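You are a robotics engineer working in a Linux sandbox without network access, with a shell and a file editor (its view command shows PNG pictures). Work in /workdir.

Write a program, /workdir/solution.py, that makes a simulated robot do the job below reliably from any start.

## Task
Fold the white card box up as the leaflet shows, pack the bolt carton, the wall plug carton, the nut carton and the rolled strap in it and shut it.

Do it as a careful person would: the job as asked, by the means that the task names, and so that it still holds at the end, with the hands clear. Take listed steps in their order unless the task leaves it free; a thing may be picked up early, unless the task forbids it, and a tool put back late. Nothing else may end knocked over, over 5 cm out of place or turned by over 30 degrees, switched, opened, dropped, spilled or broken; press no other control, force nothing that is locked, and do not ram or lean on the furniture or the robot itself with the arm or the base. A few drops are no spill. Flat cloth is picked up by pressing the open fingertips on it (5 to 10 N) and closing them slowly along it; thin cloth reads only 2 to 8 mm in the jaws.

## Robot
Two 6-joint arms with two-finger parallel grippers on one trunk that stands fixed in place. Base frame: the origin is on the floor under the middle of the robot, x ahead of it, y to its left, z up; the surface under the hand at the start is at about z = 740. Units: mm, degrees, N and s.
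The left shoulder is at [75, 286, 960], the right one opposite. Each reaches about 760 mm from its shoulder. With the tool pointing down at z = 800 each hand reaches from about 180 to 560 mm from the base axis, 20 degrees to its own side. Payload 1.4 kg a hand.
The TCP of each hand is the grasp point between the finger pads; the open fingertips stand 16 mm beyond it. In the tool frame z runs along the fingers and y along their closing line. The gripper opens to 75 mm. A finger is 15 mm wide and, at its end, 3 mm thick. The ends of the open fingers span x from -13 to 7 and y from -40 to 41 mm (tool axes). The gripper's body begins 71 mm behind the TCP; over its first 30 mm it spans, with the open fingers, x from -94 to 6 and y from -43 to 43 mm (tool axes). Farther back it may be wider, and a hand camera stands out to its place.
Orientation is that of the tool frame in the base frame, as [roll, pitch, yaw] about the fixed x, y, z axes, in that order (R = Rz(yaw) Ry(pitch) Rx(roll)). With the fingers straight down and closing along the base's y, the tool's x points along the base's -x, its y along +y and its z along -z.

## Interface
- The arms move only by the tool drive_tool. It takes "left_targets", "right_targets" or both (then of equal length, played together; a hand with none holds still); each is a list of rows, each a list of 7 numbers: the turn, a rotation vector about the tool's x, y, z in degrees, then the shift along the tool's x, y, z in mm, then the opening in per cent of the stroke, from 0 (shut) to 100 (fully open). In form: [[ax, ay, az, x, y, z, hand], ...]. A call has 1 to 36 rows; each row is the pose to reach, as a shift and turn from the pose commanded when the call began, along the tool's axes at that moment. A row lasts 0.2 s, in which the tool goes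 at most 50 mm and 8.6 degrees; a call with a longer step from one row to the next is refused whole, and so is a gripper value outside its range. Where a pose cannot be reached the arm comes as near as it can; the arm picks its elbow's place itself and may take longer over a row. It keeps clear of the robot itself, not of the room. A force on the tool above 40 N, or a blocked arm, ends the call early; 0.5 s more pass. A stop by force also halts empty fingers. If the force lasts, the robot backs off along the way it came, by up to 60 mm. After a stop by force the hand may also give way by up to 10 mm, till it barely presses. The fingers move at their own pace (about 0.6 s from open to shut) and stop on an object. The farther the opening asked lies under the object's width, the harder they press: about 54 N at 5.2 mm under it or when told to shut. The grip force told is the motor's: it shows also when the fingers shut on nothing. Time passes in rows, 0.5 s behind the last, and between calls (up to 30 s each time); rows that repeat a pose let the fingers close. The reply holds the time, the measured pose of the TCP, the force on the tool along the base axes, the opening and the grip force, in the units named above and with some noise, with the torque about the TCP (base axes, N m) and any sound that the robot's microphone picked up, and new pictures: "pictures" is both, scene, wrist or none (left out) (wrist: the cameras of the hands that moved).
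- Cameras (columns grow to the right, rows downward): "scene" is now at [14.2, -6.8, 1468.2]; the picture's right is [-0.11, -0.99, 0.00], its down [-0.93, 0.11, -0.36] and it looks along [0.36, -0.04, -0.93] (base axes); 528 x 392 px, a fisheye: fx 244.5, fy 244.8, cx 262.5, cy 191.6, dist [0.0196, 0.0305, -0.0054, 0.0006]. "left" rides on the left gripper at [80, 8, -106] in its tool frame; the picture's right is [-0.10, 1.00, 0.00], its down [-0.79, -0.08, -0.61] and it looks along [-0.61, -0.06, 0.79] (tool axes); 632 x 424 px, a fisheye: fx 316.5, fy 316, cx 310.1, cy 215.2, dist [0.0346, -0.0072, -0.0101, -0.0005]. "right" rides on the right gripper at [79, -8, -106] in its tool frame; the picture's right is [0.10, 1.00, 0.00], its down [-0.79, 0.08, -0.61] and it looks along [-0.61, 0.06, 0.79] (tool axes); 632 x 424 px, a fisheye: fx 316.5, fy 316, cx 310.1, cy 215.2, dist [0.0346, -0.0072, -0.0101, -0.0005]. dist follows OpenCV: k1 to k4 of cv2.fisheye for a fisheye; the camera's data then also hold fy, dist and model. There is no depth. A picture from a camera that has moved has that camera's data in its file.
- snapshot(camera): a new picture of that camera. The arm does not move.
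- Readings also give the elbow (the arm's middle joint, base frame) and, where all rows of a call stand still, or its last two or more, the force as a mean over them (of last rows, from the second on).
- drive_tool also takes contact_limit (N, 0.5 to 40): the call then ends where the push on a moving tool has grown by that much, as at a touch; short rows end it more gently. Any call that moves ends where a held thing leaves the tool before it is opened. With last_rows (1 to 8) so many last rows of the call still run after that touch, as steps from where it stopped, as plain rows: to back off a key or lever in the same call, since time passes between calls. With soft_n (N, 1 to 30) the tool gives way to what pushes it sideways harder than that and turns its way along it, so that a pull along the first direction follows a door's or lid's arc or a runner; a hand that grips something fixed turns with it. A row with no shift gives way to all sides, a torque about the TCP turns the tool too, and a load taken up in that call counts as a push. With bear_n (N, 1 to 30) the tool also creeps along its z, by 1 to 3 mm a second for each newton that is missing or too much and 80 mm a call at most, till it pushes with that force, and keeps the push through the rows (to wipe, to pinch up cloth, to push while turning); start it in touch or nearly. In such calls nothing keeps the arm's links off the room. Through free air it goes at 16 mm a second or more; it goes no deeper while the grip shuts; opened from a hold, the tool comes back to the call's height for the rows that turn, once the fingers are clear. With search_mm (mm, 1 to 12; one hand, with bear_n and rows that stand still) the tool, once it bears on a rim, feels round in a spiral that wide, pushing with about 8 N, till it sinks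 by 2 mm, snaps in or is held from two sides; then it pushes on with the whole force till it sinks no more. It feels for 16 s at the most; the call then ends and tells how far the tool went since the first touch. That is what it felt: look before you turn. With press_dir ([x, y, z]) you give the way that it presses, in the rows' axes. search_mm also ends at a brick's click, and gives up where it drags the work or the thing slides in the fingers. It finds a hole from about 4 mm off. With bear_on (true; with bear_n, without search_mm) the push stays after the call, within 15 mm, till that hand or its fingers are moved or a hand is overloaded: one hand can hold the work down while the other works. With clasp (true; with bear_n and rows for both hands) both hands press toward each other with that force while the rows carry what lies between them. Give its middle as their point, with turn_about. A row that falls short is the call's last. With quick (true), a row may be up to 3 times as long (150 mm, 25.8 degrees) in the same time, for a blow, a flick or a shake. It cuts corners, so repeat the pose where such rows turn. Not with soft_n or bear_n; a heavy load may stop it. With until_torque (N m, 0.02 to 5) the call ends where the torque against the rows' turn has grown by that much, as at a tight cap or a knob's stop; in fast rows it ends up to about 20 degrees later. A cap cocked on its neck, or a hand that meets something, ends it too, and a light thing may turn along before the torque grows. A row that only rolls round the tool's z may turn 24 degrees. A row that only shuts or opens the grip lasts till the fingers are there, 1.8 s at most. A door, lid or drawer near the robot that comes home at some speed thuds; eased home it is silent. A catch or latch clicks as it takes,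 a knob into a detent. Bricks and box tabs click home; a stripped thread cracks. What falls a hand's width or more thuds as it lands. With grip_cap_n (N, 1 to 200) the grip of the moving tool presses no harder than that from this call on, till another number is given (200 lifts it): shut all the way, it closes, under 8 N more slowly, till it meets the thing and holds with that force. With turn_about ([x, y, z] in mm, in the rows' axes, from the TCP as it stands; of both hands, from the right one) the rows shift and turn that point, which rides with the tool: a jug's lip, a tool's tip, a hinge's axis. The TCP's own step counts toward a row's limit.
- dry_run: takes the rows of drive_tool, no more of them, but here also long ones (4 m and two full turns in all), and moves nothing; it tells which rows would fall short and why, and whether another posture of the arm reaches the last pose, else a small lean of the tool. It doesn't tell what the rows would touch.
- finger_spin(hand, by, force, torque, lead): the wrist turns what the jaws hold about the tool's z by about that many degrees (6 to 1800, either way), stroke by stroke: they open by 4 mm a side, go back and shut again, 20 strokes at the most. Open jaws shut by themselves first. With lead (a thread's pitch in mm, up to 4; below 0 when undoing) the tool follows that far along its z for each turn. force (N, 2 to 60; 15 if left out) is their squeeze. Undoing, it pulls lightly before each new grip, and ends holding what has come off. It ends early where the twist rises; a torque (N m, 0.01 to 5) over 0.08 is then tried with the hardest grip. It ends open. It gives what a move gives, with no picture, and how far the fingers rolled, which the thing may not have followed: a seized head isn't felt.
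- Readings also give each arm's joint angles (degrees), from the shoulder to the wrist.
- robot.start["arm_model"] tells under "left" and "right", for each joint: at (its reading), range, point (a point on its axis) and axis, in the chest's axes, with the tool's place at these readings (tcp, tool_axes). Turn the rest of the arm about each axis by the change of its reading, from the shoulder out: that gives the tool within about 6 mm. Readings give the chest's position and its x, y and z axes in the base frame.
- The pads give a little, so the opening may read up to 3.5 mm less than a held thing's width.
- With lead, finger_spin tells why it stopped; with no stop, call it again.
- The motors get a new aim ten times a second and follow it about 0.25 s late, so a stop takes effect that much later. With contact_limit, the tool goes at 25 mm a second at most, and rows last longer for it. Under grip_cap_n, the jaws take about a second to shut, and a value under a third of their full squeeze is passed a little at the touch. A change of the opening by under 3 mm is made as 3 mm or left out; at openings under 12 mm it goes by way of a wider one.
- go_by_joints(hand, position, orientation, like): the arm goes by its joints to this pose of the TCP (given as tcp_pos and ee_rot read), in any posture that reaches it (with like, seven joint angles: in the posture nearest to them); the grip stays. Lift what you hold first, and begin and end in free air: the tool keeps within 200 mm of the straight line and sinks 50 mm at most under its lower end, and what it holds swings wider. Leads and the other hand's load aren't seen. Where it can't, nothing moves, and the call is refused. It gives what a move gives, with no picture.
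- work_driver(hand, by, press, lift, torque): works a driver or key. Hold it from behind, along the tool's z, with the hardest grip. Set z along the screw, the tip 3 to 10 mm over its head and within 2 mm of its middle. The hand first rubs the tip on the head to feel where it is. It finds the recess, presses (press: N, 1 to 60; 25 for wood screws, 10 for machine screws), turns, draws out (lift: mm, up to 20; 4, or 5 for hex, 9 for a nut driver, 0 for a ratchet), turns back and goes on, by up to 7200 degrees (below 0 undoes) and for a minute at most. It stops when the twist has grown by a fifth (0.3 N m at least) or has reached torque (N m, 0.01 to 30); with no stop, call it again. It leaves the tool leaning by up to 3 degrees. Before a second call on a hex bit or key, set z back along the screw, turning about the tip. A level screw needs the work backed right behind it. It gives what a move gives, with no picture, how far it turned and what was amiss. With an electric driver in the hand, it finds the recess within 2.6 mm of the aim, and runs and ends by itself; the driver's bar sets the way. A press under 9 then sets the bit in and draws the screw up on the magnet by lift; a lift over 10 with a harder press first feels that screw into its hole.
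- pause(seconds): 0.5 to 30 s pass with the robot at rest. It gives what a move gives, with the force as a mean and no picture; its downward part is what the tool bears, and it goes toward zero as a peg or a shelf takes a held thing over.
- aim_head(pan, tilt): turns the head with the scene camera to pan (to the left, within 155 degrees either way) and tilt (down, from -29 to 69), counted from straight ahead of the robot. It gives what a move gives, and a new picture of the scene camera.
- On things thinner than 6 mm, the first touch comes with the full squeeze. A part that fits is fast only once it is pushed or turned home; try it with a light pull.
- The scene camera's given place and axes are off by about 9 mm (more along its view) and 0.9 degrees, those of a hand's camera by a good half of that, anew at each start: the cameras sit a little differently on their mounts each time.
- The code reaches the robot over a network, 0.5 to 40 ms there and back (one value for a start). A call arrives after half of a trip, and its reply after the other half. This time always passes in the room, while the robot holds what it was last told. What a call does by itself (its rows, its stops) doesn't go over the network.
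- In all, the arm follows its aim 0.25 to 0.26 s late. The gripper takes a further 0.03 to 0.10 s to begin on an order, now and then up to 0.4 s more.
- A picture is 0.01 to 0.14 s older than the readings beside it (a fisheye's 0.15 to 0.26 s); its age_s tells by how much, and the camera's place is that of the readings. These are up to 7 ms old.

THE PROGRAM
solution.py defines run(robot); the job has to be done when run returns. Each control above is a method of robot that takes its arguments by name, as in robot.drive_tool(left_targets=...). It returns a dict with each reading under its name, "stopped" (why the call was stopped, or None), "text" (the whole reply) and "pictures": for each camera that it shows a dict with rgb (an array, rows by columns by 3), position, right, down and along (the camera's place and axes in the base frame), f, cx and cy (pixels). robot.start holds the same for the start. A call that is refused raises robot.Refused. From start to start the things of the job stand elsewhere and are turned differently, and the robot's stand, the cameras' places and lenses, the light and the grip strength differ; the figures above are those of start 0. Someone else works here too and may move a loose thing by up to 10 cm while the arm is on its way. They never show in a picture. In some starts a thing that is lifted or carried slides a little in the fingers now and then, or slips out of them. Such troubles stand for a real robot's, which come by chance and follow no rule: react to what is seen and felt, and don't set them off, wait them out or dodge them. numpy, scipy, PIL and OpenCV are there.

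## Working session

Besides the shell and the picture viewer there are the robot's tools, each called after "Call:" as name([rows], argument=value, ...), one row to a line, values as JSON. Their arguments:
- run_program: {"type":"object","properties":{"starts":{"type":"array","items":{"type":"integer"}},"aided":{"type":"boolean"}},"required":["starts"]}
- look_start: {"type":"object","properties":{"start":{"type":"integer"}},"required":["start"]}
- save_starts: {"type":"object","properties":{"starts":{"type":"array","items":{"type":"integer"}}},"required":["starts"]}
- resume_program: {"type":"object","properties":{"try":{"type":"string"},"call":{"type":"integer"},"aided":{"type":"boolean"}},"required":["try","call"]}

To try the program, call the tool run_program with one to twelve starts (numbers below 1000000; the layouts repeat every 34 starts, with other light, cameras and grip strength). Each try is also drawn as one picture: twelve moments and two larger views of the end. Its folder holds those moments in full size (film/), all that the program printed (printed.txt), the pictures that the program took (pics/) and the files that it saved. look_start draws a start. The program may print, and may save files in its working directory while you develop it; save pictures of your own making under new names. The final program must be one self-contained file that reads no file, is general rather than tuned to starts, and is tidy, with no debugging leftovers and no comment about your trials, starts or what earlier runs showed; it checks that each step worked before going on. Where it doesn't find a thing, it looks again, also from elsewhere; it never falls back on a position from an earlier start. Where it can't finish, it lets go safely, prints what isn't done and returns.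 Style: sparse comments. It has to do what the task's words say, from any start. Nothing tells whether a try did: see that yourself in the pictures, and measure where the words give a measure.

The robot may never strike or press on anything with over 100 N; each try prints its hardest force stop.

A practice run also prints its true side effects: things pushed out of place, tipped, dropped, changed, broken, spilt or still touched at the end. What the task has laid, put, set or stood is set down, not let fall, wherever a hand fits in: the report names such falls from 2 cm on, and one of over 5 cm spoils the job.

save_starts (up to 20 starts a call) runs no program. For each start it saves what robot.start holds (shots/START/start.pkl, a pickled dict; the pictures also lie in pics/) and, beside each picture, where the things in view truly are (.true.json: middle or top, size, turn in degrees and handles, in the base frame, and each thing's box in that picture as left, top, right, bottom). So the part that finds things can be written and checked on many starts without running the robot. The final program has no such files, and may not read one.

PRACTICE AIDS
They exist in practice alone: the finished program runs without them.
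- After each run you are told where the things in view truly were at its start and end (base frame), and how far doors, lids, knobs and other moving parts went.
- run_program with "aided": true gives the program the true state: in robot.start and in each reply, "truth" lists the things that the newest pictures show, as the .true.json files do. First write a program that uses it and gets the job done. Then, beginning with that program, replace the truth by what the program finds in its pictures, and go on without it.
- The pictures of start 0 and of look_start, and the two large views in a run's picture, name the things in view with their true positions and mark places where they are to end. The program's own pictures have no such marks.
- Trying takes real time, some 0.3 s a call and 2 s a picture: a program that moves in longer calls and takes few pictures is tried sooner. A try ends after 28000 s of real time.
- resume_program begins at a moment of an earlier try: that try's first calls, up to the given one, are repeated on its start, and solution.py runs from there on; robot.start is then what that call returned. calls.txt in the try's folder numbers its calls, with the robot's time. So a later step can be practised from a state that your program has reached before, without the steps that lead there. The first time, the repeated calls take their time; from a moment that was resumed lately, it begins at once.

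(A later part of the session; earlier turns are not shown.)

Call:
run_program(starts=[59,62,63,65,206,211,217,223,229,237], aided=false)

```text
start 59: the program ran to its end; ended at 882 s after 390 calls; force stops 0; side effects: none; picture: runs/091_start59/film.png
truly, at the start (base frame, mm): white card box middle [475.0, 208.0, 741.0], turned 3.0 degrees; bolt carton middle [412.0, -141.0, 763.0], turned 97.0 degrees; white card box inside top [475.0, 210.0, 743.0], turned 3.0 degrees; wall plug carton middle [482.0, -113.0, 763.0], turned 97.0 degrees; nut carton middle [560.0, -153.0, 763.0], turned 97.0 degrees; rolled strap middle [611.0, -71.0, 763.0], turned 97.0 degrees; wax pad middle [380.0, -388.0, 750.0], turned -90.0 degrees; white card box left side middle [347.0, 202.0, 741.0], turned to 0.0 degrees (shut 90.0, open 0.0); white card box left front ear middle [351.0, 100.0, 741.0], turned to -0.0 degrees (shut 90.0, open 0.0); wax tin lid middle [420.0, -460.0, 746.0], turned -90.0 degrees; wax tin middle [420.0, -315.0, 761.0], turned -90.0 degrees; white card box left back ear middle [342.0, 305.0, 741.0], turned to 0.0 degrees (shut 90.0, open 0.0); white card box front wall middle [479.0, 105.0, 741.0], turned to -0.0 degrees (shut 90.0, open 0.0); white card box wall top middle [480.0, 75.0, 741.0], turned to -0.0 degrees (shut 90.0, open 0.0); white card box inner wall middle [482.0, 46.0, 741.0], turned to 0.0 degrees (shut 90.0, open 0.0); white card box back wall middle [470.0, 311.0, 741.0], turned to -0.0 degrees (shut 90.0, open 0.0)
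truly, at the end (base frame, mm): wax tin lid middle [420.0, -460.0, 746.0], turned -90.0 degrees; wax pad middle [380.0, -388.0, 750.0], turned -90.0 degrees; wax tin middle [420.0, -315.0, 761.0], turned -90.0 degrees; white card box back wall middle [411.0, 242.0, 768.0], turned to 88.7 degrees (shut 90.0, open 0.0); white card box left lid wing middle [320.0, 160.0, 772.0], turned to 88.0 degrees (shut 90.0, open 0.0); white card box lid middle [417.0, 171.0, 792.0], turned to 92.9 degrees (shut 90.0, open 0.0); white card box left side middle [316.0, 156.0, 768.0], turned to 89.5 degrees (shut 90.0, open 0.0); duster middle [620.0, -396.0, 762.0], its own corners [[696.0, -474.0, 741.0], [727.0, -362.0, 743.0], [573.0, -338.0, 741.0], [548.0, -529.0, 741.0]], 28% lying open; white card box right side middle [519.0, 173.0, 768.0], turned to 89.5 degrees (shut 90.0, open 0.0)
truly, parts that move: white card box left side turns from 90 (shut) to 0 (open) degrees: 0 at the start, 0 to 138.3 on the way, 89.5 at the end; white card box left front ear turns from 90 (shut) to 0 (open) degrees: -0 at the start, -7.6 to 151.6 on the way, 89.6 at the end; white card box left back ear turns from 90 (shut) to 0 (open) degrees: 0 at the start, -7.6 to 152.1 on the way, 90.6 at the end; white card box front wall turns from 90 (shut) to 0 (open) degrees: -0 at the start, -3.5 to 90.5 on the way, 89.5 at the end; white card box wall top turns from 90 (shut) to 0 (open) degrees: -0 at the start, -0.3 to 97.3 on the way, 86.1 at the end; white card box inner wall turns from 90 (shut) to 0 (open) degrees: 0 at the start, 0 to 109.5 on the way, 93.1 at the end; white card box back wall turns from 90 (shut) to 0 (open) degrees: -0 at the start, -1.4 to 90.5 on the way, 88.7 at the end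; white card box left lid wing turns from 90 (shut) to 0 (open) degrees: 0 at the start, 0 to 145.3 on the way, 88 at the end

start 62: the program ran to its end; ended at 864 s after 382 calls; force stops 0; side effects: none; picture: runs/091_start62/film.png
truly, at the start (base frame, mm): white card box middle [488.0, 113.0, 741.0], turned 12.0 degrees; bolt carton middle [652.0, -263.0, 763.0], turned -101.0 degrees; white card box inside top [488.0, 115.0, 743.0], turned 12.0 degrees; wall plug carton middle [577.0, -269.0, 763.0], turned -101.0 degrees; nut carton middle [515.0, -206.0, 763.0], turned -101.0 degrees; rolled strap middle [441.0, -268.0, 763.0], turned -101.0 degrees; white card box left side middle [363.0, 87.0, 741.0], turned to -0.0 degrees (shut 90.0, open 0.0); white card box left back ear middle [342.0, 188.0, 741.0], turned to 0.0 degrees (shut 90.0, open 0.0); white card box left front ear middle [384.0, -13.0, 741.0], turned to -0.0 degrees (shut 90.0, open 0.0); wax pad middle [430.0, -488.0, 750.0], turned -90.0 degrees; wax tin lid middle [470.0, -560.0, 746.0], turned -90.0 degrees; white card box back wall middle [467.0, 214.0, 741.0], turned to -0.0 degrees (shut 90.0, open 0.0); white card box left lid wing middle [332.0, 290.0, 741.0], turned to 0.0 degrees (shut 90.0, open 0.0); white card box front wall middle [509.0, 12.0, 741.0], turned to -0.0 degrees (shut 90.0, open 0.0); wax tin middle [470.0, -415.0, 761.0], turned -90.0 degrees; white card box wall top middle [515.0, -17.0, 741.0], turned to -0.0 degrees (shut 90.0, open 0.0)
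truly, at the end (base frame, mm): wax pad middle [430.0, -488.0, 750.0], turned -90.0 degrees; wax tin lid middle [470.0, -560.0, 746.0], turned -90.0 degrees; wax tin middle [470.0, -415.0, 761.0], turned -90.0 degrees; white card box back wall middle [408.0, 251.0, 768.0], turned to 87.9 degrees (shut 90.0, open 0.0); white card box left lid wing middle [320.0, 167.0, 773.0], turned to 88.0 degrees (shut 90.0, open 0.0); white card box lid middle [417.0, 181.0, 794.0], turned to 92.7 degrees (shut 90.0, open 0.0); white card box left side middle [316.0, 162.0, 768.0], turned to 89.4 degrees (shut 90.0, open 0.0); duster middle [670.0, -496.0, 762.0], its own corners [[746.0, -574.0, 741.0], [777.0, -462.0, 743.0], [623.0, -438.0, 741.0], [598.0, -629.0, 741.0]], 28% lying open; fittings board middle [549.0, -243.0, 746.0], turned -101.0 degrees; white card box right side middle [519.0, 186.0, 768.0], turned to 89.4 degrees (shut 90.0, open 0.0)
truly, parts that move: white card box left side turns from 90 (shut) to 0 (open) degrees: -0 at the start, -0 to 137.5 on the way, 89.4 at the end; white card box left back ear turns from 90 (shut) to 0 (open) degrees: 0 at the start, -5.8 to 152.3 on the way, 89.8 at the end; white card box left front ear turns from 90 (shut) to 0 (open) degrees: -0 at the start, -5.8 to 151.6 on the way, 89.6 at the end; white card box back wall turns from 90 (shut) to 0 (open) degrees: -0 at the start, -1.5 to 90.5 on the way, 87.9 at the end; white card box left lid wing turns from 90 (shut) to 0 (open) degrees: 0 at the start, 0 to 144.8 on the way, 88 at the end; white card box front wall turns from 90 (shut) to 0 (open) degrees: -0 at the start, -5.2 to 91 on the way, 89.5 at the end; white card box wall top turns from 90 (shut) to 0 (open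) degrees: -0 at the start, -0 to 94.1 on the way, 84 at the end; white card box lid flap turns from 90 (shut) to 0 (open) degrees: 0 at the start, -10.6 to 109.7 on the way, 87.1 at the end

start 63: the program ran to its end; ended at 897 s after 417 calls; force stops 0; side effects: none; picture: runs/091_start63/film.png
truly, at the start (base frame, mm): white card box middle [470.0, 57.0, 741.0], turned 13.0 degrees; bolt carton middle [614.0, -279.0, 763.0], turned -89.0 degrees; white card box inside top [469.0, 59.0, 743.0], turned 13.0 degrees; wall plug carton middle [542.0, -300.0, 763.0], turned -89.0 degrees; nut carton middle [469.0, -252.0, 763.0], turned -89.0 degrees; rolled strap middle [409.0, -328.0, 763.0], turned -89.0 degrees; white card box left side middle [345.0, 29.0, 741.0], turned to 0.0 degrees (shut 90.0, open 0.0); white card box left back ear middle [322.0, 129.0, 741.0], turned to 0.0 degrees (shut 90.0, open 0.0); white card box left front ear middle [367.0, -71.0, 741.0], turned to -0.0 degrees (shut 90.0, open 0.0); white card box left lid wing middle [311.0, 231.0, 741.0], turned to 0.0 degrees (shut 90.0, open 0.0); fittings board middle [509.0, -281.0, 746.0], turned -89.0 degrees; white card box back wall middle [447.0, 158.0, 741.0], turned to -0.0 degrees (shut 90.0, open 0.0); wax tin middle [420.0, -465.0, 761.0], turned -90.0 degrees; white card box front wall middle [492.0, -44.0, 741.0], turned to -0.0 degrees (shut 90.0, open 0.0); white card box inner wall middle [505.0, -101.0, 741.0], turned to -0.0 degrees (shut 90.0, open 0.0); white card box wall top middle [499.0, -73.0, 741.0], turned to -0.0 degrees (shut 90.0, open 0.0)
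truly, at the end (base frame, mm): wax pad middle [380.0, -538.0, 750.0], turned -90.0 degrees; wax tin middle [420.0, -465.0, 761.0], turned -90.0 degrees; wax tin lid middle [420.0, -610.0, 746.0], turned -90.0 degrees; white card box back wall middle [399.0, 261.0, 768.0], turned to 89.2 degrees (shut 90.0, open 0.0); fittings board middle [510.0, -281.0, 746.0], turned -89.0 degrees; duster middle [620.0, -546.0, 762.0], its own corners [[696.0, -624.0, 741.0], [727.0, -512.0, 743.0], [573.0, -488.0, 741.0], [548.0, -679.0, 741.0]], 28% lying open; white card box left lid wing middle [313.0, 174.0, 772.0], turned to 88.0 degrees (shut 90.0, open 0.0); white card box lid middle [410.0, 191.0, 793.0], turned to 92.3 degrees (shut 90.0, open 0.0); white card box left side middle [310.0, 170.0, 768.0], turned to 89.5 degrees (shut 90.0, open 0.0); white card box right side middle [511.0, 201.0, 768.0], turned to 89.5 degrees (shut 90.0, open 0.0)
truly, parts that move: white card box left side turns from 90 (shut) to 0 (open) degrees: 0 at the start, 0 to 139.5 on the way, 89.5 at the end; white card box left back ear turns from 90 (shut) to 0 (open) degrees: 0 at the start, -9.9 to 152.2 on the way, 91.4 at the end; white card box left front ear turns from 90 (shut) to 0 (open) degrees: -0 at the start, -10 to 151.6 on the way, 89.6 at the end; white card box left lid wing turns from 90 (shut) to 0 (open) degrees: 0 at the start, 0 to 145.5 on the way, 88 at the end; white card box back wall turns from 90 (shut) to 0 (open) degrees: -0 at the start, -1.3 to 90.5 on the way, 89.2 at the end; white card box front wall turns from 90 (shut) to 0 (open) degrees: -0 at the start, -4.3 to 90.5 on the way, 89.5 at the end; white card box inner wall turns from 90 (shut) to 0 (open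) degrees: -0 at the start, -0.1 to 110.1 on the way, 92.8 at the end; white card box wall top turns from 90 (shut) to 0 (open) degrees: -0 at the start, -0 to 98 on the way, 86.4 at the end

start 65: the program ran to its end; ended at 827 s after 366 calls; force stops 0; side effects: none; picture: runs/091_start65/film.png
truly, at the start (base frame, mm): white card box middle [496.0, 131.0, 741.0], turned -3.0 degrees; bolt carton middle [371.0, -146.0, 763.0], turned 76.0 degrees; white card box inside top [496.0, 133.0, 743.0], turned -3.0 degrees; wall plug carton middle [447.0, -144.0, 763.0], turned 76.0 degrees; nut carton middle [505.0, -210.0, 763.0], turned 76.0 degrees; rolled strap middle [582.0, -152.0, 763.0], turned 76.0 degrees; white card box left side middle [368.0, 138.0, 741.0], turned to 0.0 degrees (shut 90.0, open 0.0); white card box left front ear middle [362.0, 36.0, 741.0], turned to -0.0 degrees (shut 90.0, open 0.0); white card box left back ear middle [374.0, 241.0, 741.0], turned to 0.0 degrees (shut 90.0, open 0.0); wax pad middle [380.0, -438.0, 750.0], turned -90.0 degrees; white card box front wall middle [490.0, 28.0, 741.0], turned to -0.0 degrees (shut 90.0, open 0.0); wax tin lid middle [420.0, -510.0, 746.0], turned -90.0 degrees; white card box wall top middle [488.0, -2.0, 741.0], turned to -0.0 degrees (shut 90.0, open 0.0); white card box back wall middle [502.0, 234.0, 741.0], turned to -0.0 degrees (shut 90.0, open 0.0); wax tin middle [420.0, -365.0, 761.0], turned -90.0 degrees; white card box inner wall middle [487.0, -31.0, 741.0], turned to -0.0 degrees (shut 90.0, open 0.0)
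truly, at the end (base frame, mm): white card box middle [383.0, 91.0, 741.0], turned 36.0 degrees; bolt carton middle [377.0, 53.0, 754.0], turned 37.0 degrees; white card box inside top [382.0, 92.0, 743.0], turned 36.0 degrees; wall plug carton middle [447.0, -144.0, 763.0], turned 76.0 degrees; nut carton middle [381.0, 125.0, 754.0], turned 36.0 degrees; rolled strap middle [450.0, 107.0, 754.0], turned 84.0 degrees; wax pad middle [380.0, -438.0, 750.0], turned -90.0 degrees; wax tin lid middle [420.0, -510.0, 746.0], turned -90.0 degrees; white card box lid flap middle [267.0, 250.0, 905.0], turned to 57.8 degrees (shut 90.0, open 0.0); white card box right lid wing middle [375.0, 270.0, 841.0], turned to 85.1 degrees (shut 90.0, open 0.0); wax tin middle [420.0, -365.0, 761.0], turned -90.0 degrees; white card box lid middle [286.0, 223.0, 827.0], turned to 23.4 degrees (shut 90.0, open 0.0); white card box right back ear middle [398.0, 194.0, 769.0], turned to 87.5 degrees (shut 90.0, open 0.0); white card box left lid wing middle [215.0, 153.0, 841.0], turned to 84.0 degrees (shut 90.0, open 0.0); white card box back wall middle [324.0, 171.0, 755.0], turned to 30.9 degrees (shut 90.0, open 0.0); duster middle [620.0, -446.0, 762.0], its own corners [[696.0, -524.0, 741.0], [727.0, -412.0, 743.0], [573.0, -388.0, 741.0], [548.0, -579.0, 741.0]], 28% lying open
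truly, parts that move: white card box left side turns from 90 (shut) to 0 (open) degrees: 0 at the start, 0 to 136.3 on the way, 88.9 at the end; white card box left front ear turns from 90 (shut) to 0 (open) degrees: -0 at the start, -3.4 to 151.4 on the way, 89.6 at the end; white card box left back ear turns from 90 (shut) to 0 (open) degrees: 0 at the start, -3.4 to 151.6 on the way, 87.7 at the end; white card box front wall turns from 90 (shut) to 0 (open) degrees: -0 at the start, -7.6 to 91 on the way, 89.5 at the end; white card box wall top turns from 90 (shut) to 0 (open) degrees: -0 at the start, -0.2 to 96.4 on the way, 82.7 at the end; white card box back wall turns from 90 (shut) to 0 (open) degrees: -0 at the start, -1.3 to 38.8 on the way, 30.9 at the end; white card box inner wall turns from 90 (shut) to 0 (open) degrees: -0 at the start, -0.1 to 109.9 on the way, 96.4 at the end; white card box left lid wing turns from 90 (shut) to 0 (open) degrees: 0 at the start, 0 to 145.2 on the way, 84 at the end
Stopped: the right arm cannot reach [864. -23. 813.]. Not done: packing, shutting the lid.

start 206: the program ran to its end; ended at 460 s after 213 calls; force stops 0; side effects: wax lid on the floor; polishing cloth was pushed out of place; picture: runs/091_start206/film.png
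truly, at the start (base frame, mm): white card box middle [378.0, 232.0, 741.0], turned 1.0 degrees; bolt carton middle [556.0, -107.0, 763.0], turned -96.0 degrees; white card box inside top [378.0, 233.0, 743.0], turned 1.0 degrees; wall plug carton middle [481.0, -119.0, 763.0], turned -96.0 degrees; nut carton middle [415.0, -61.0, 763.0], turned -96.0 degrees; rolled strap middle [346.0, -128.0, 763.0], turned -96.0 degrees; white card box front wall middle [379.0, 128.0, 741.0], turned to -0.0 degrees (shut 90.0, open 0.0); wax tin middle [370.0, -265.0, 761.0], turned -90.0 degrees; white card box wall top middle [380.0, 99.0, 741.0], turned to -0.0 degrees (shut 90.0, open 0.0); fittings board middle [451.0, -95.0, 746.0], turned -96.0 degrees; white card box inner wall middle [380.0, 69.0, 741.0], turned to -0.0 degrees (shut 90.0, open 0.0); white card box left side middle [250.0, 230.0, 741.0], turned to -0.0 degrees (shut 90.0, open 0.0); white card box left front ear middle [251.0, 127.0, 741.0], turned to -0.0 degrees (shut 90.0, open 0.0); white card box back wall middle [376.0, 335.0, 741.0], turned to -0.0 degrees (shut 90.0, open 0.0); white card box right side middle [506.0, 234.0, 741.0], turned to 0.0 degrees (shut 90.0, open 0.0); white card box right front ear middle [507.0, 131.0, 741.0], turned to -0.0 degrees (shut 90.0, open 0.0)
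truly, at the end (base frame, mm): white card box middle [439.0, 177.0, 744.0], turned -4.0 degrees; bolt carton middle [538.0, -83.0, 763.0], turned -94.0 degrees; white card box inside top [439.0, 178.0, 746.0], turned -4.0 degrees; wall plug carton middle [481.0, -119.0, 763.0], turned -96.0 degrees; nut carton middle [415.0, -61.0, 763.0], turned -96.0 degrees; rolled strap middle [346.0, -128.0, 763.0], turned -96.0 degrees; white card box left lid wing middle [335.0, 388.0, 742.0], turned to 0.7 degrees (shut 90.0, open 0.0); white card box lid flap middle [458.0, 471.0, 742.0], turned to 0.1 degrees (shut 90.0, open 0.0); duster middle [389.0, -519.0, 720.0], its own corners [[550.0, -533.0, 741.0], [475.0, -442.0, 741.0], [245.0, -404.0, 729.0], [294.0, -550.0, 550.0]], 42% lying open; white card box lid middle [452.0, 377.0, 741.0], turned to 0.5 degrees (shut 90.0, open 0.0); wax pad middle [330.0, -338.0, 750.0], turned -90.0 degrees; white card box left back ear middle [339.0, 287.0, 767.0], turned to -0.2 degrees (shut 90.0, open 0.0); white card box back wall middle [446.0, 280.0, 742.0], turned to 1.1 degrees (shut 90.0, open 0.0); wax tin middle [370.0, -265.0, 761.0], turned -90.0 degrees; white card box right lid wing middle [569.0, 373.0, 742.0], turned to 1.4 degrees (shut 90.0, open 0.0); white card box left side middle [333.0, 184.0, 770.0], turned to 79.0 degrees (shut 90.0, open 0.0)
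truly, parts that move: white card box front wall turns from 90 (shut) to 0 (open) degrees: -0 at the start, -0 to 1.9 on the way, 1.9 at the end; white card box wall top turns from 90 (shut) to 0 (open) degrees: -0 at the start, -0.1 to 1.3 on the way, 1.3 at the end; white card box inner wall turns from 90 (shut) to 0 (open) degrees: -0 at the start, -0 to 1 on the way, 1 at the end; white card box left side turns from 90 (shut) to 0 (open) degrees: -0 at the start, -0 to 139.1 on the way, 79 at the end; white card box left front ear turns from 90 (shut) to 0 (open) degrees: -0 at the start, -9.2 to -0 on the way, -0.2 at the end; white card box back wall turns from 90 (shut) to 0 (open) degrees: -0 at the start, -0 to 1.1 on the way, 1.1 at the end; white card box right side turns from 90 (shut) to 0 (open) degrees: 0 at the start, 0 to 0.3 on the way, -0 at the end; white card box right front ear turns from 90 (shut) to 0 (open) degrees: -0 at the start, -0.1 to 0.2 on the way, -0.1 at the end
Stopped: the box has been moved. Not done: the ears, the front wall, the back wall, the lid's wings, the lid's flap, packing, shutting the lid.

start 211: the program ran to its end; ended at 850 s after 381 calls; force stops 0; side effects: none; picture: runs/091_start211/film.png
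truly, at the start (base frame, mm): white card box middle [402.0, 169.0, 741.0], turned -14.0 degrees; bolt carton middle [536.0, -152.0, 763.0], turned -93.0 degrees; white card box inside top [402.0, 171.0, 743.0], turned -14.0 degrees; wall plug carton middle [462.0, -168.0, 763.0], turned -93.0 degrees; nut carton middle [393.0, -114.0, 763.0], turned -93.0 degrees; rolled strap middle [328.0, -185.0, 763.0], turned -93.0 degrees; white card box front wall middle [376.0, 69.0, 741.0], turned to -0.0 degrees (shut 90.0, open 0.0); white card box wall top middle [368.0, 40.0, 741.0], turned to -0.0 degrees (shut 90.0, open 0.0); white card box left front ear middle [252.0, 102.0, 741.0], turned to -0.0 degrees (shut 90.0, open 0.0); white card box inner wall middle [361.0, 12.0, 741.0], turned to -0.0 degrees (shut 90.0, open 0.0); wax pad middle [330.0, -438.0, 750.0], turned -90.0 degrees; white card box left side middle [277.0, 201.0, 741.0], turned to -0.0 degrees (shut 90.0, open 0.0); wax tin lid middle [370.0, -510.0, 746.0], turned -90.0 degrees; wax tin middle [370.0, -365.0, 761.0], turned -90.0 degrees; white card box right front ear middle [500.0, 38.0, 741.0], turned to -0.0 degrees (shut 90.0, open 0.0); white card box right side middle [526.0, 137.0, 741.0], turned to 0.0 degrees (shut 90.0, open 0.0)
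truly, at the end (base frame, mm): wax tin lid middle [370.0, -510.0, 746.0], turned -90.0 degrees; wax pad middle [330.0, -438.0, 750.0], turned -90.0 degrees; wax tin middle [370.0, -365.0, 761.0], turned -90.0 degrees; duster middle [570.0, -446.0, 762.0], its own corners [[646.0, -524.0, 741.0], [677.0, -412.0, 743.0], [523.0, -388.0, 741.0], [498.0, -579.0, 741.0]], 28% lying open; white card box back wall middle [398.0, 249.0, 768.0], turned to 87.2 degrees (shut 90.0, open 0.0); white card box lid middle [406.0, 180.0, 802.0], turned to 87.0 degrees (shut 90.0, open 0.0); white card box left lid wing middle [309.0, 164.0, 782.0], turned to 87.8 degrees (shut 90.0, open 0.0); white card box left side middle [305.0, 161.0, 768.0], turned to 89.0 degrees (shut 90.0, open 0.0); fittings board middle [431.0, -146.0, 746.0], turned -93.0 degrees; white card box right side middle [508.0, 183.0, 768.0], turned to 89.1 degrees (shut 90.0, open 0.0)
truly, parts that move: white card box front wall turns from 90 (shut) to 0 (open) degrees: -0 at the start, -4.3 to 90.5 on the way, 89.5 at the end; white card box wall top turns from 90 (shut) to 0 (open) degrees: -0 at the start, -0.1 to 97.2 on the way, 86.1 at the end; white card box left front ear turns from 90 (shut) to 0 (open) degrees: -0 at the start, -4.6 to 151.8 on the way, 89.6 at the end; white card box inner wall turns from 90 (shut) to 0 (open) degrees: -0 at the start, -0 to 109.6 on the way, 93.1 at the end; white card box left side turns from 90 (shut) to 0 (open) degrees: -0 at the start, -0 to 136.9 on the way, 89 at the end; white card box right front ear turns from 90 (shut) to 0 (open) degrees: -0 at the start, -14.2 to 151.7 on the way, 89.6 at the end; white card box right side turns from 90 (shut) to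 0 (open) degrees: 0 at the start, 0 to 141.5 on the way, 89.1 at the end; white card box left lid wing turns from 90 (shut) to 0 (open) degrees: 0 at the start, 0 to 145.1 on the way, 87.8 at the end

start 217: the program ran to its end; ended at 858 s after 391 calls; force stops 0; side effects: none; picture: runs/091_start217/film.png
truly, at the start (base frame, mm): white card box middle [405.0, 223.0, 741.0], turned 1.0 degrees; bolt carton middle [688.0, -135.0, 763.0], turned -83.0 degrees; white card box inside top [405.0, 225.0, 743.0], turned 1.0 degrees; wall plug carton middle [618.0, -164.0, 763.0], turned -83.0 degrees; nut carton middle [540.0, -123.0, 763.0], turned -83.0 degrees; rolled strap middle [489.0, -205.0, 763.0], turned -83.0 degrees; white card box left front ear middle [279.0, 119.0, 741.0], turned to -0.0 degrees (shut 90.0, open 0.0); white card box front wall middle [407.0, 120.0, 741.0], turned to -0.0 degrees (shut 90.0, open 0.0); white card box wall top middle [407.0, 90.0, 741.0], turned to -0.0 degrees (shut 90.0, open 0.0); white card box left side middle [277.0, 221.0, 741.0], turned to 0.0 degrees (shut 90.0, open 0.0); white card box inner wall middle [408.0, 60.0, 741.0], turned to -0.0 degrees (shut 90.0, open 0.0); wax tin lid middle [370.0, -460.0, 746.0], turned -90.0 degrees; wax pad middle [330.0, -388.0, 750.0], turned -90.0 degrees; white card box left back ear middle [276.0, 324.0, 741.0], turned to 0.0 degrees (shut 90.0, open 0.0); white card box right front ear middle [535.0, 122.0, 741.0], turned to -0.0 degrees (shut 90.0, open 0.0); wax tin middle [370.0, -315.0, 761.0], turned -90.0 degrees
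truly, at the end (base frame, mm): wax tin lid middle [370.0, -460.0, 746.0], turned -90.0 degrees; wax pad middle [330.0, -388.0, 750.0], turned -90.0 degrees; wax tin middle [370.0, -315.0, 761.0], turned -90.0 degrees; white card box back wall middle [404.0, 247.0, 768.0], turned to 89.1 degrees (shut 90.0, open 0.0); duster middle [570.0, -396.0, 762.0], its own corners [[646.0, -474.0, 741.0], [677.0, -361.0, 743.0], [523.0, -338.0, 741.0], [499.0, -528.0, 741.0]], 28% lying open; white card box left lid wing middle [313.0, 165.0, 772.0], turned to 88.0 degrees (shut 90.0, open 0.0); white card box lid middle [410.0, 176.0, 793.0], turned to 92.4 degrees (shut 90.0, open 0.0); white card box left side middle [309.0, 161.0, 768.0], turned to 89.5 degrees (shut 90.0, open 0.0); white card box right side middle [512.0, 179.0, 768.0], turned to 89.5 degrees (shut 90.0, open 0.0)
truly, parts that move: white card box left front ear turns from 90 (shut) to 0 (open) degrees: -0 at the start, -10.4 to 151.5 on the way, 89.6 at the end; white card box front wall turns from 90 (shut) to 0 (open) degrees: -0 at the start, -3.5 to 90.5 on the way, 89.5 at the end; white card box wall top turns from 90 (shut) to 0 (open) degrees: -0 at the start, -0.1 to 97.2 on the way, 86 at the end; white card box left side turns from 90 (shut) to 0 (open) degrees: 0 at the start, 0 to 139.7 on the way, 89.5 at the end; white card box inner wall turns from 90 (shut) to 0 (open) degrees: -0 at the start, -0 to 109.2 on the way, 93.2 at the end; white card box left back ear turns from 90 (shut) to 0 (open) degrees: 0 at the start, -10.3 to 152.7 on the way, 91.1 at the end; white card box right front ear turns from 90 (shut) to 0 (open) degrees: -0 at the start, -15.7 to 151.9 on the way, 89.6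 at the end; white card box left lid wing turns from 90 (shut) to 0 (open) degrees: 0 at the start, -3.7 to 145.9 on the way, 88 at the end

start 223: the program ran to its end; ended at 883 s after 399 calls; force stops 0; side effects: none; picture: runs/091_start223/film.png
truly, at the start (base frame, mm): white card box middle [483.0, 52.0, 741.0], turned -6.0 degrees; bolt carton middle [651.0, -266.0, 763.0], turned -99.0 degrees; white card box inside top [483.0, 53.0, 743.0], turned -6.0 degrees; wall plug carton middle [575.0, -275.0, 763.0], turned -99.0 degrees; nut carton middle [512.0, -215.0, 763.0], turned -99.0 degrees; rolled strap middle [440.0, -280.0, 763.0], turned -99.0 degrees; white card box left side middle [356.0, 65.0, 741.0], turned to 0.0 degrees (shut 90.0, open 0.0); white card box left front ear middle [345.0, -37.0, 741.0], turned to -0.0 degrees (shut 90.0, open 0.0); white card box left back ear middle [367.0, 167.0, 741.0], turned to 0.0 degrees (shut 90.0, open 0.0); white card box front wall middle [472.0, -51.0, 741.0], turned to -0.0 degrees (shut 90.0, open 0.0); white card box left lid wing middle [389.0, 268.0, 741.0], turned to 0.0 degrees (shut 90.0, open 0.0); white card box back wall middle [494.0, 154.0, 741.0], turned to -0.0 degrees (shut 90.0, open 0.0); white card box wall top middle [469.0, -81.0, 741.0], turned to -0.0 degrees (shut 90.0, open 0.0); white card box inner wall middle [465.0, -110.0, 741.0], turned to -0.0 degrees (shut 90.0, open 0.0); wax tin middle [420.0, -415.0, 761.0], turned -90.0 degrees; fittings board middle [547.0, -250.0, 746.0], turned -99.0 degrees
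truly, at the end (base frame, mm): wax pad middle [380.0, -488.0, 750.0], turned -90.0 degrees; wax tin lid middle [420.0, -560.0, 746.0], turned -90.0 degrees; wax tin middle [420.0, -415.0, 761.0], turned -90.0 degrees; white card box back wall middle [404.0, 242.0, 768.0], turned to 88.4 degrees (shut 90.0, open 0.0); duster middle [620.0, -496.0, 762.0], its own corners [[696.0, -574.0, 741.0], [727.0, -462.0, 743.0], [573.0, -438.0, 741.0], [548.0, -629.0, 741.0]], 28% lying open; white card box left lid wing middle [313.0, 160.0, 773.0], turned to 88.0 degrees (shut 90.0, open 0.0); white card box lid middle [410.0, 171.0, 794.0], turned to 92.3 degrees (shut 90.0, open 0.0); white card box left side middle [309.0, 157.0, 768.0], turned to 89.4 degrees (shut 90.0, open 0.0); fittings board middle [547.0, -250.0, 746.0], turned -99.0 degrees; white card box right side middle [512.0, 173.0, 768.0], turned to 89.4 degrees (shut 90.0, open 0.0)
truly, parts that move: white card box left side turns from 90 (shut) to 0 (open) degrees: 0 at the start, 0 to 139.6 on the way, 89.4 at the end; white card box left front ear turns from 90 (shut) to 0 (open) degrees: -0 at the start, -10.2 to 152 on the way, 89.6 at the end; white card box left back ear turns from 90 (shut) to 0 (open) degrees: 0 at the start, -10.2 to 152 on the way, 90.5 at the end; white card box front wall turns from 90 (shut) to 0 (open) degrees: -0 at the start, -3.3 to 90.5 on the way, 89.5 at the end; white card box left lid wing turns from 90 (shut) to 0 (open) degrees: 0 at the start, 0 to 145.5 on the way, 88 at the end; white card box back wall turns from 90 (shut) to 0 (open) degrees: -0 at the start, -1.3 to 90.5 on the way, 88.4 at the end; white card box wall top turns from 90 (shut) to 0 (open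) degrees: -0 at the start, -0.2 to 97.2 on the way, 85.9 at the end; white card box inner wall turns from 90 (shut) to 0 (open) degrees: -0 at the start, -0.1 to 109.6 on the way, 93.4 at the end

start 229: the program ran to its end; ended at 906 s after 402 calls; force stops 0; side effects: none; picture: runs/091_start229/film.png
truly, at the start (base frame, mm): white card box middle [475.0, 208.0, 741.0], turned 3.0 degrees; bolt carton middle [412.0, -141.0, 763.0], turned 97.0 degrees; white card box inside top [475.0, 210.0, 743.0], turned 3.0 degrees; wall plug carton middle [482.0, -113.0, 763.0], turned 97.0 degrees; nut carton middle [560.0, -153.0, 763.0], turned 97.0 degrees; rolled strap middle [611.0, -71.0, 763.0], turned 97.0 degrees; wax pad middle [380.0, -388.0, 750.0], turned -90.0 degrees; wax tin lid middle [420.0, -460.0, 746.0], turned -90.0 degrees; white card box left side middle [347.0, 202.0, 741.0], turned to 0.0 degrees (shut 90.0, open 0.0); white card box left front ear middle [351.0, 100.0, 741.0], turned to -0.0 degrees (shut 90.0, open 0.0); wax tin middle [420.0, -315.0, 761.0], turned -90.0 degrees; white card box left back ear middle [342.0, 305.0, 741.0], turned to 0.0 degrees (shut 90.0, open 0.0); white card box front wall middle [479.0, 105.0, 741.0], turned to -0.0 degrees (shut 90.0, open 0.0); white card box wall top middle [480.0, 75.0, 741.0], turned to -0.0 degrees (shut 90.0, open 0.0); white card box inner wall middle [482.0, 46.0, 741.0], turned to 0.0 degrees (shut 90.0, open 0.0); white card box back wall middle [470.0, 311.0, 741.0], turned to -0.0 degrees (shut 90.0, open 0.0)
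truly, at the end (base frame, mm): wax tin lid middle [420.0, -460.0, 746.0], turned -90.0 degrees; wax pad middle [380.0, -388.0, 750.0], turned -90.0 degrees; wax tin middle [420.0, -315.0, 761.0], turned -90.0 degrees; white card box back wall middle [409.0, 240.0, 768.0], turned to 88.3 degrees (shut 90.0, open 0.0); white card box left lid wing middle [318.0, 159.0, 773.0], turned to 88.0 degrees (shut 90.0, open 0.0); white card box lid middle [415.0, 170.0, 794.0], turned to 92.3 degrees (shut 90.0, open 0.0); white card box left side middle [314.0, 155.0, 768.0], turned to 89.3 degrees (shut 90.0, open 0.0); duster middle [620.0, -396.0, 762.0], its own corners [[696.0, -474.0, 741.0], [727.0, -362.0, 743.0], [573.0, -338.0, 741.0], [548.0, -529.0, 741.0]], 28% lying open; white card box right side middle [517.0, 171.0, 768.0], turned to 89.3 degrees (shut 90.0, open 0.0)
truly, parts that move: white card box left side turns from 90 (shut) to 0 (open) degrees: 0 at the start, 0 to 139.4 on the way, 89.3 at the end; white card box left front ear turns from 90 (shut) to 0 (open) degrees: -0 at the start, -9.7 to 151.7 on the way, 89.6 at the end; white card box left back ear turns from 90 (shut) to 0 (open) degrees: 0 at the start, -9.7 to 152.1 on the way, 90.3 at the end; white card box front wall turns from 90 (shut) to 0 (open) degrees: -0 at the start, -6.4 to 90.5 on the way, 89.5 at the end; white card box wall top turns from 90 (shut) to 0 (open) degrees: -0 at the start, -0.1 to 97.8 on the way, 85.7 at the end; white card box inner wall turns from 90 (shut) to 0 (open) degrees: 0 at the start, 0 to 110 on the way, 93.5 at the end; white card box back wall turns from 90 (shut) to 0 (open) degrees: -0 at the start, -1.3 to 90.5 on the way, 88.3 at the end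; white card box left lid wing turns from 90 (shut) to 0 (open) degrees: 0 at the start, 0 to 144.3 on the way, 88 at the end

start 237: the program ran to its end; ended at 931 s after 436 calls; force stops 1, the hardest at 40 N; side effects: none; picture: runs/091_start237/film.png
truly, at the start (base frame, mm): white card box middle [450.0, 274.0, 741.0], turned -16.0 degrees; bolt carton middle [615.0, -112.0, 763.0], turned -99.0 degrees; white card box inside top [451.0, 275.0, 743.0], turned -16.0 degrees; wall plug carton middle [539.0, -121.0, 763.0], turned -99.0 degrees; nut carton middle [476.0, -60.0, 763.0], turned -99.0 degrees; rolled strap middle [404.0, -124.0, 763.0], turned -99.0 degrees; white card box left front ear middle [298.0, 212.0, 741.0], turned to -0.0 degrees (shut 90.0, open 0.0); wax tin lid middle [420.0, -410.0, 746.0], turned -90.0 degrees; white card box front wall middle [421.0, 174.0, 741.0], turned to -0.0 degrees (shut 90.0, open 0.0); white card box wall top middle [412.0, 146.0, 741.0], turned to -0.0 degrees (shut 90.0, open 0.0); white card box inner wall middle [404.0, 118.0, 741.0], turned to -0.0 degrees (shut 90.0, open 0.0); white card box left side middle [327.0, 310.0, 741.0], turned to -0.0 degrees (shut 90.0, open 0.0); wax pad middle [380.0, -338.0, 750.0], turned -90.0 degrees; white card box left back ear middle [356.0, 408.0, 741.0], turned to 0.0 degrees (shut 90.0, open 0.0); white card box right front ear middle [544.0, 139.0, 741.0], turned to -0.0 degrees (shut 90.0, open 0.0); wax tin middle [420.0, -265.0, 761.0], turned -90.0 degrees
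truly, at the end (base frame, mm): wax tin lid middle [420.0, -410.0, 746.0], turned -90.0 degrees; wax pad middle [380.0, -338.0, 750.0], turned -90.0 degrees; wax tin middle [420.0, -265.0, 761.0], turned -90.0 degrees; white card box back wall middle [396.0, 260.0, 768.0], turned to 88.0 degrees (shut 90.0, open 0.0); white card box left lid wing middle [307.0, 176.0, 772.0], turned to 88.0 degrees (shut 90.0, open 0.0); white card box lid middle [404.0, 190.0, 792.0], turned to 93.8 degrees (shut 90.0, open 0.0); white card box left side middle [304.0, 171.0, 768.0], turned to 89.6 degrees (shut 90.0, open 0.0); duster middle [620.0, -346.0, 762.0], its own corners [[696.0, -424.0, 741.0], [727.0, -312.0, 743.0], [573.0, -288.0, 741.0], [548.0, -479.0, 741.0]], 28% lying open; white card box right side middle [506.0, 195.0, 768.0], turned to 89.6 degrees (shut 90.0, open 0.0)
truly, parts that move: white card box left front ear turns from 90 (shut) to 0 (open) degrees: -0 at the start, -9.6 to 151 on the way, 89.6 at the end; white card box front wall turns from 90 (shut) to 0 (open) degrees: -0 at the start, -3.2 to 90.5 on the way, 89.5 at the end; white card box wall top turns from 90 (shut) to 0 (open) degrees: -0 at the start, -0.3 to 97.1 on the way, 86 at the end; white card box inner wall turns from 90 (shut) to 0 (open) degrees: -0 at the start, -1.1 to 110.4 on the way, 93.2 at the end; white card box left side turns from 90 (shut) to 0 (open) degrees: -0 at the start, -1.3 to 139.3 on the way, 89.6 at the end; white card box left back ear turns from 90 (shut) to 0 (open) degrees: 0 at the start, -9.6 to 152.5 on the way, 90 at the end; white card box right front ear turns from 90 (shut) to 0 (open) degrees: -0 at the start, -13.6 to 151.8 on the way, 89.6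 at the end; white card box left lid wing turns from 90 (shut) to 0 (open) degrees: 0 at the start, 0 to 144 on the way, 88 at the end
```

View /workdir/runs/091_start206/film.png

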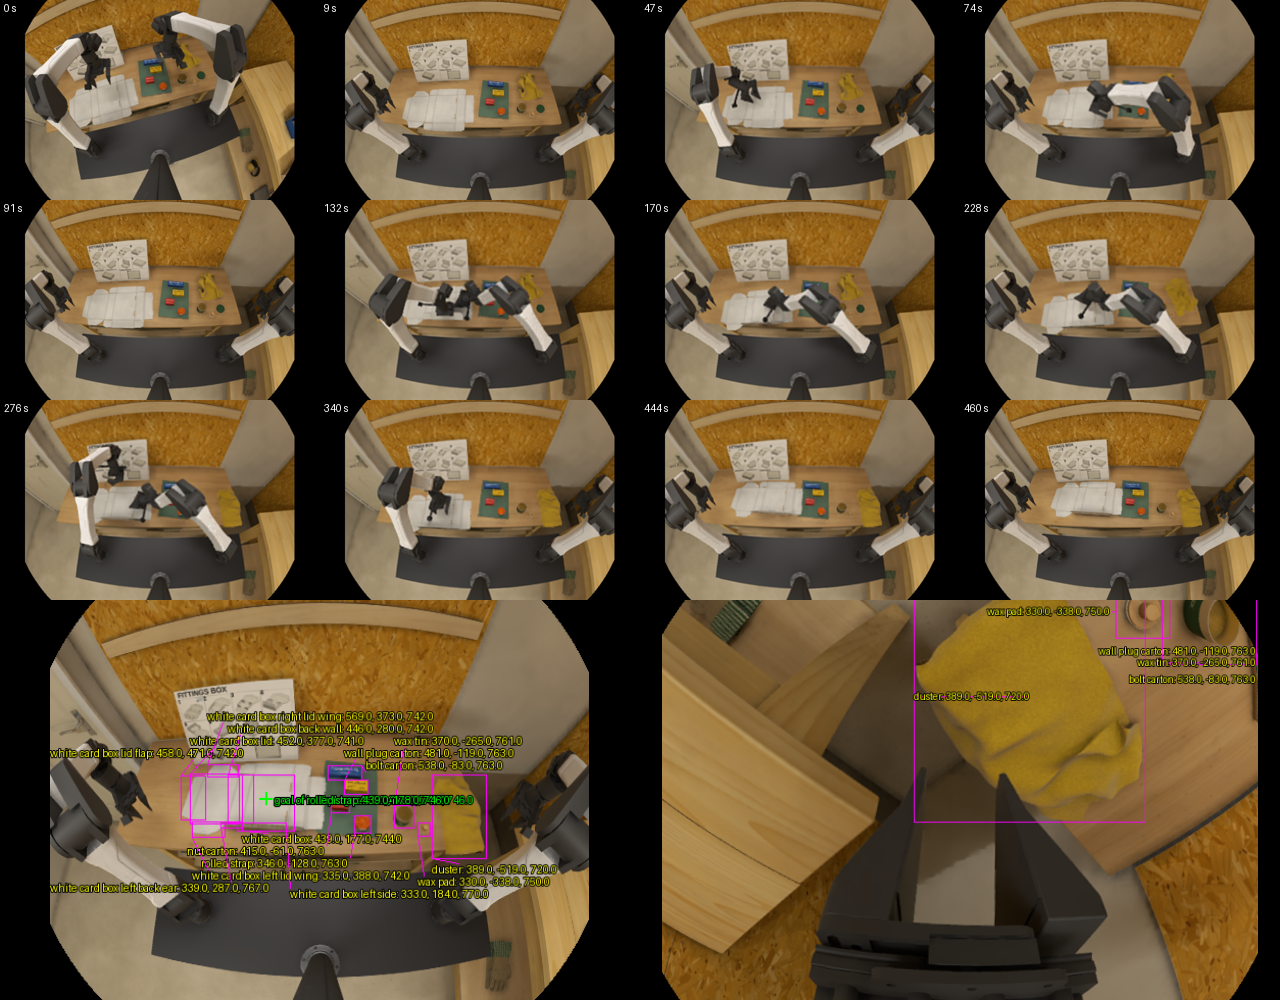

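```bash
cd /workdir; ls runs/091_start206 runs/091_start206/pics | head -80 | tr '\n' ' '; cut -c1-170 runs/091_start206/calls.txt | sed -n 1,110p
```

```text
runs/091_start206: calls.txt film film.png pics printed.txt solution.py  runs/091_start206/pics: 000_left.json 000_left.png 000_right.json 000_right.png 000_scene.json 000_scene.png 004_scene.json 004_scene.png 006_scene.json 006_scene.png 007_scene.json 007_scene.png 009_left.json 009_left.png 010_left.json 010_left.png 013_left.json 013_left.png 014_left.json 014_left.png 016_left.json 016_left.png 017_left.json 017_left.png 020_left.json 020_left.png 021_left.json 021_left.png 025_left.json 025_left.png 031_left.json 031_left.png 032_scene.json 032_scene.png 034_left.json 034_left.png 035_left.json 035_left.png 038_left.json 038_left.png 039_left.json 039_left.png 042_left.json 042_left.png 043_left.json 043_left.png 046_left.json 046_left.png 047_left.json 047_left.png 051_right.json 051_right.png 052_right.json 052_right.png 055_right.json 055_right.png 056_right.json 056_right.png 059_right.json 059_right.png 060_right.json 060_right.png 062_right.json 062_right.png 063_right.json 063_right.png 066_scene.json 066_scene.png 067_scene.json 067_scene.png 072_right.json 1 3.4 s drive_tool
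2 6.8 s drive_tool
3 8.0 s aim_head
4 9.0 s pause
5 9.0 s snapshot
6 9.2 s snapshot
7 12.5 s drive_tool
8 12.5 s snapshot
9 12.5 s snapshot
10 16.8 s drive_tool
11 16.8 s snapshot
12 16.9 s snapshot
13 21.6 s drive_tool
14 21.6 s snapshot
15 21.6 s snapshot
16 25.1 s drive_tool
17 25.1 s snapshot
18 25.1 s snapshot
19 26.8 s drive_tool
20 31.0 s drive_tool
21 31.0 s snapshot
22 33.4 s drive_tool
23 34.9 s drive_tool
24 35.6 s drive_tool
25 37.4 s drive_tool
26 37.4 s snapshot
27 37.4 s snapshot
28 41.4 s drive_tool
29 41.4 s snapshot
30 41.5 s snapshot
31 47.0 s drive_tool
32 47.0 s snapshot
33 47.0 s snapshot
34 52.1 s drive_tool
35 52.1 s snapshot
36 52.2 s snapshot
37 58.9 s drive_tool
38 58.9 s snapshot
39 59.0 s snapshot
40 62.2 s drive_tool
41 68.9 s drive_tool
42 68.9 s snapshot
43 68.9 s snapshot
44 74.1 s drive_tool
45 74.1 s snapshot
46 74.2 s snapshot
47 80.5 s drive_tool
48 80.5 s snapshot
49 80.5 s snapshot
50 83.8 s drive_tool
51 83.8 s snapshot
52 83.9 s snapshot
53 90.6 s drive_tool
54 90.7 s snapshot
55 90.7 s snapshot
56 96.8 s drive_tool
57 103.7 s drive_tool
58 103.8 s snapshot
59 106.2 s drive_tool
60 108.5 s drive_tool
61 108.6 s snapshot
62 110.0 s drive_tool
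63 115.9 s drive_tool
64 118.0 s drive_tool
65 118.0 s snapshot
66 120.0 s drive_tool
67 121.5 s drive_tool
68 121.5 s snapshot
69 123.9 s drive_tool
70 125.9 s drive_tool
71 132.3 s drive_tool
72 137.8 s pause
73 139.3 s drive_tool
74 140.6 s drive_tool
75 140.7 s snapshot
76 144.5 s drive_tool
77 145.8 s drive_tool
78 148.0 s drive_tool
79 148.0 s snapshot
80 150.5 s drive_tool
81 152.7 s drive_tool
82 152.7 s snapshot
83 154.2 s drive_tool
84 160.1 s drive_tool
85 162.2 s drive_tool
86 162.2 s snapshot
87 169.7 s drive_tool
88 171.4 s drive_tool
89 172.6 s drive_tool
90 180.0 s drive_tool
91 181.6 s drive_tool
92 184.8 s drive_tool
93 184.8 s snapshot
94 187.2 s drive_tool
95 189.0 s drive_tool
96 190.9 s drive_tool
97 191.6 s drive_tool
98 193.3 s drive_tool
99 193.4 s snapshot
100 193.4 s snapshot
101 197.5 s drive_tool
102 205.0 s drive_tool
103 205.0 s snapshot
104 207.5 s drive_tool
105 209.3 s drive_tool
106 209.3 s snapshot
107 210.8 s drive_tool
108 216.7 s drive_tool
109 218.8 s drive_tool
110 218.9 s snapshot
```

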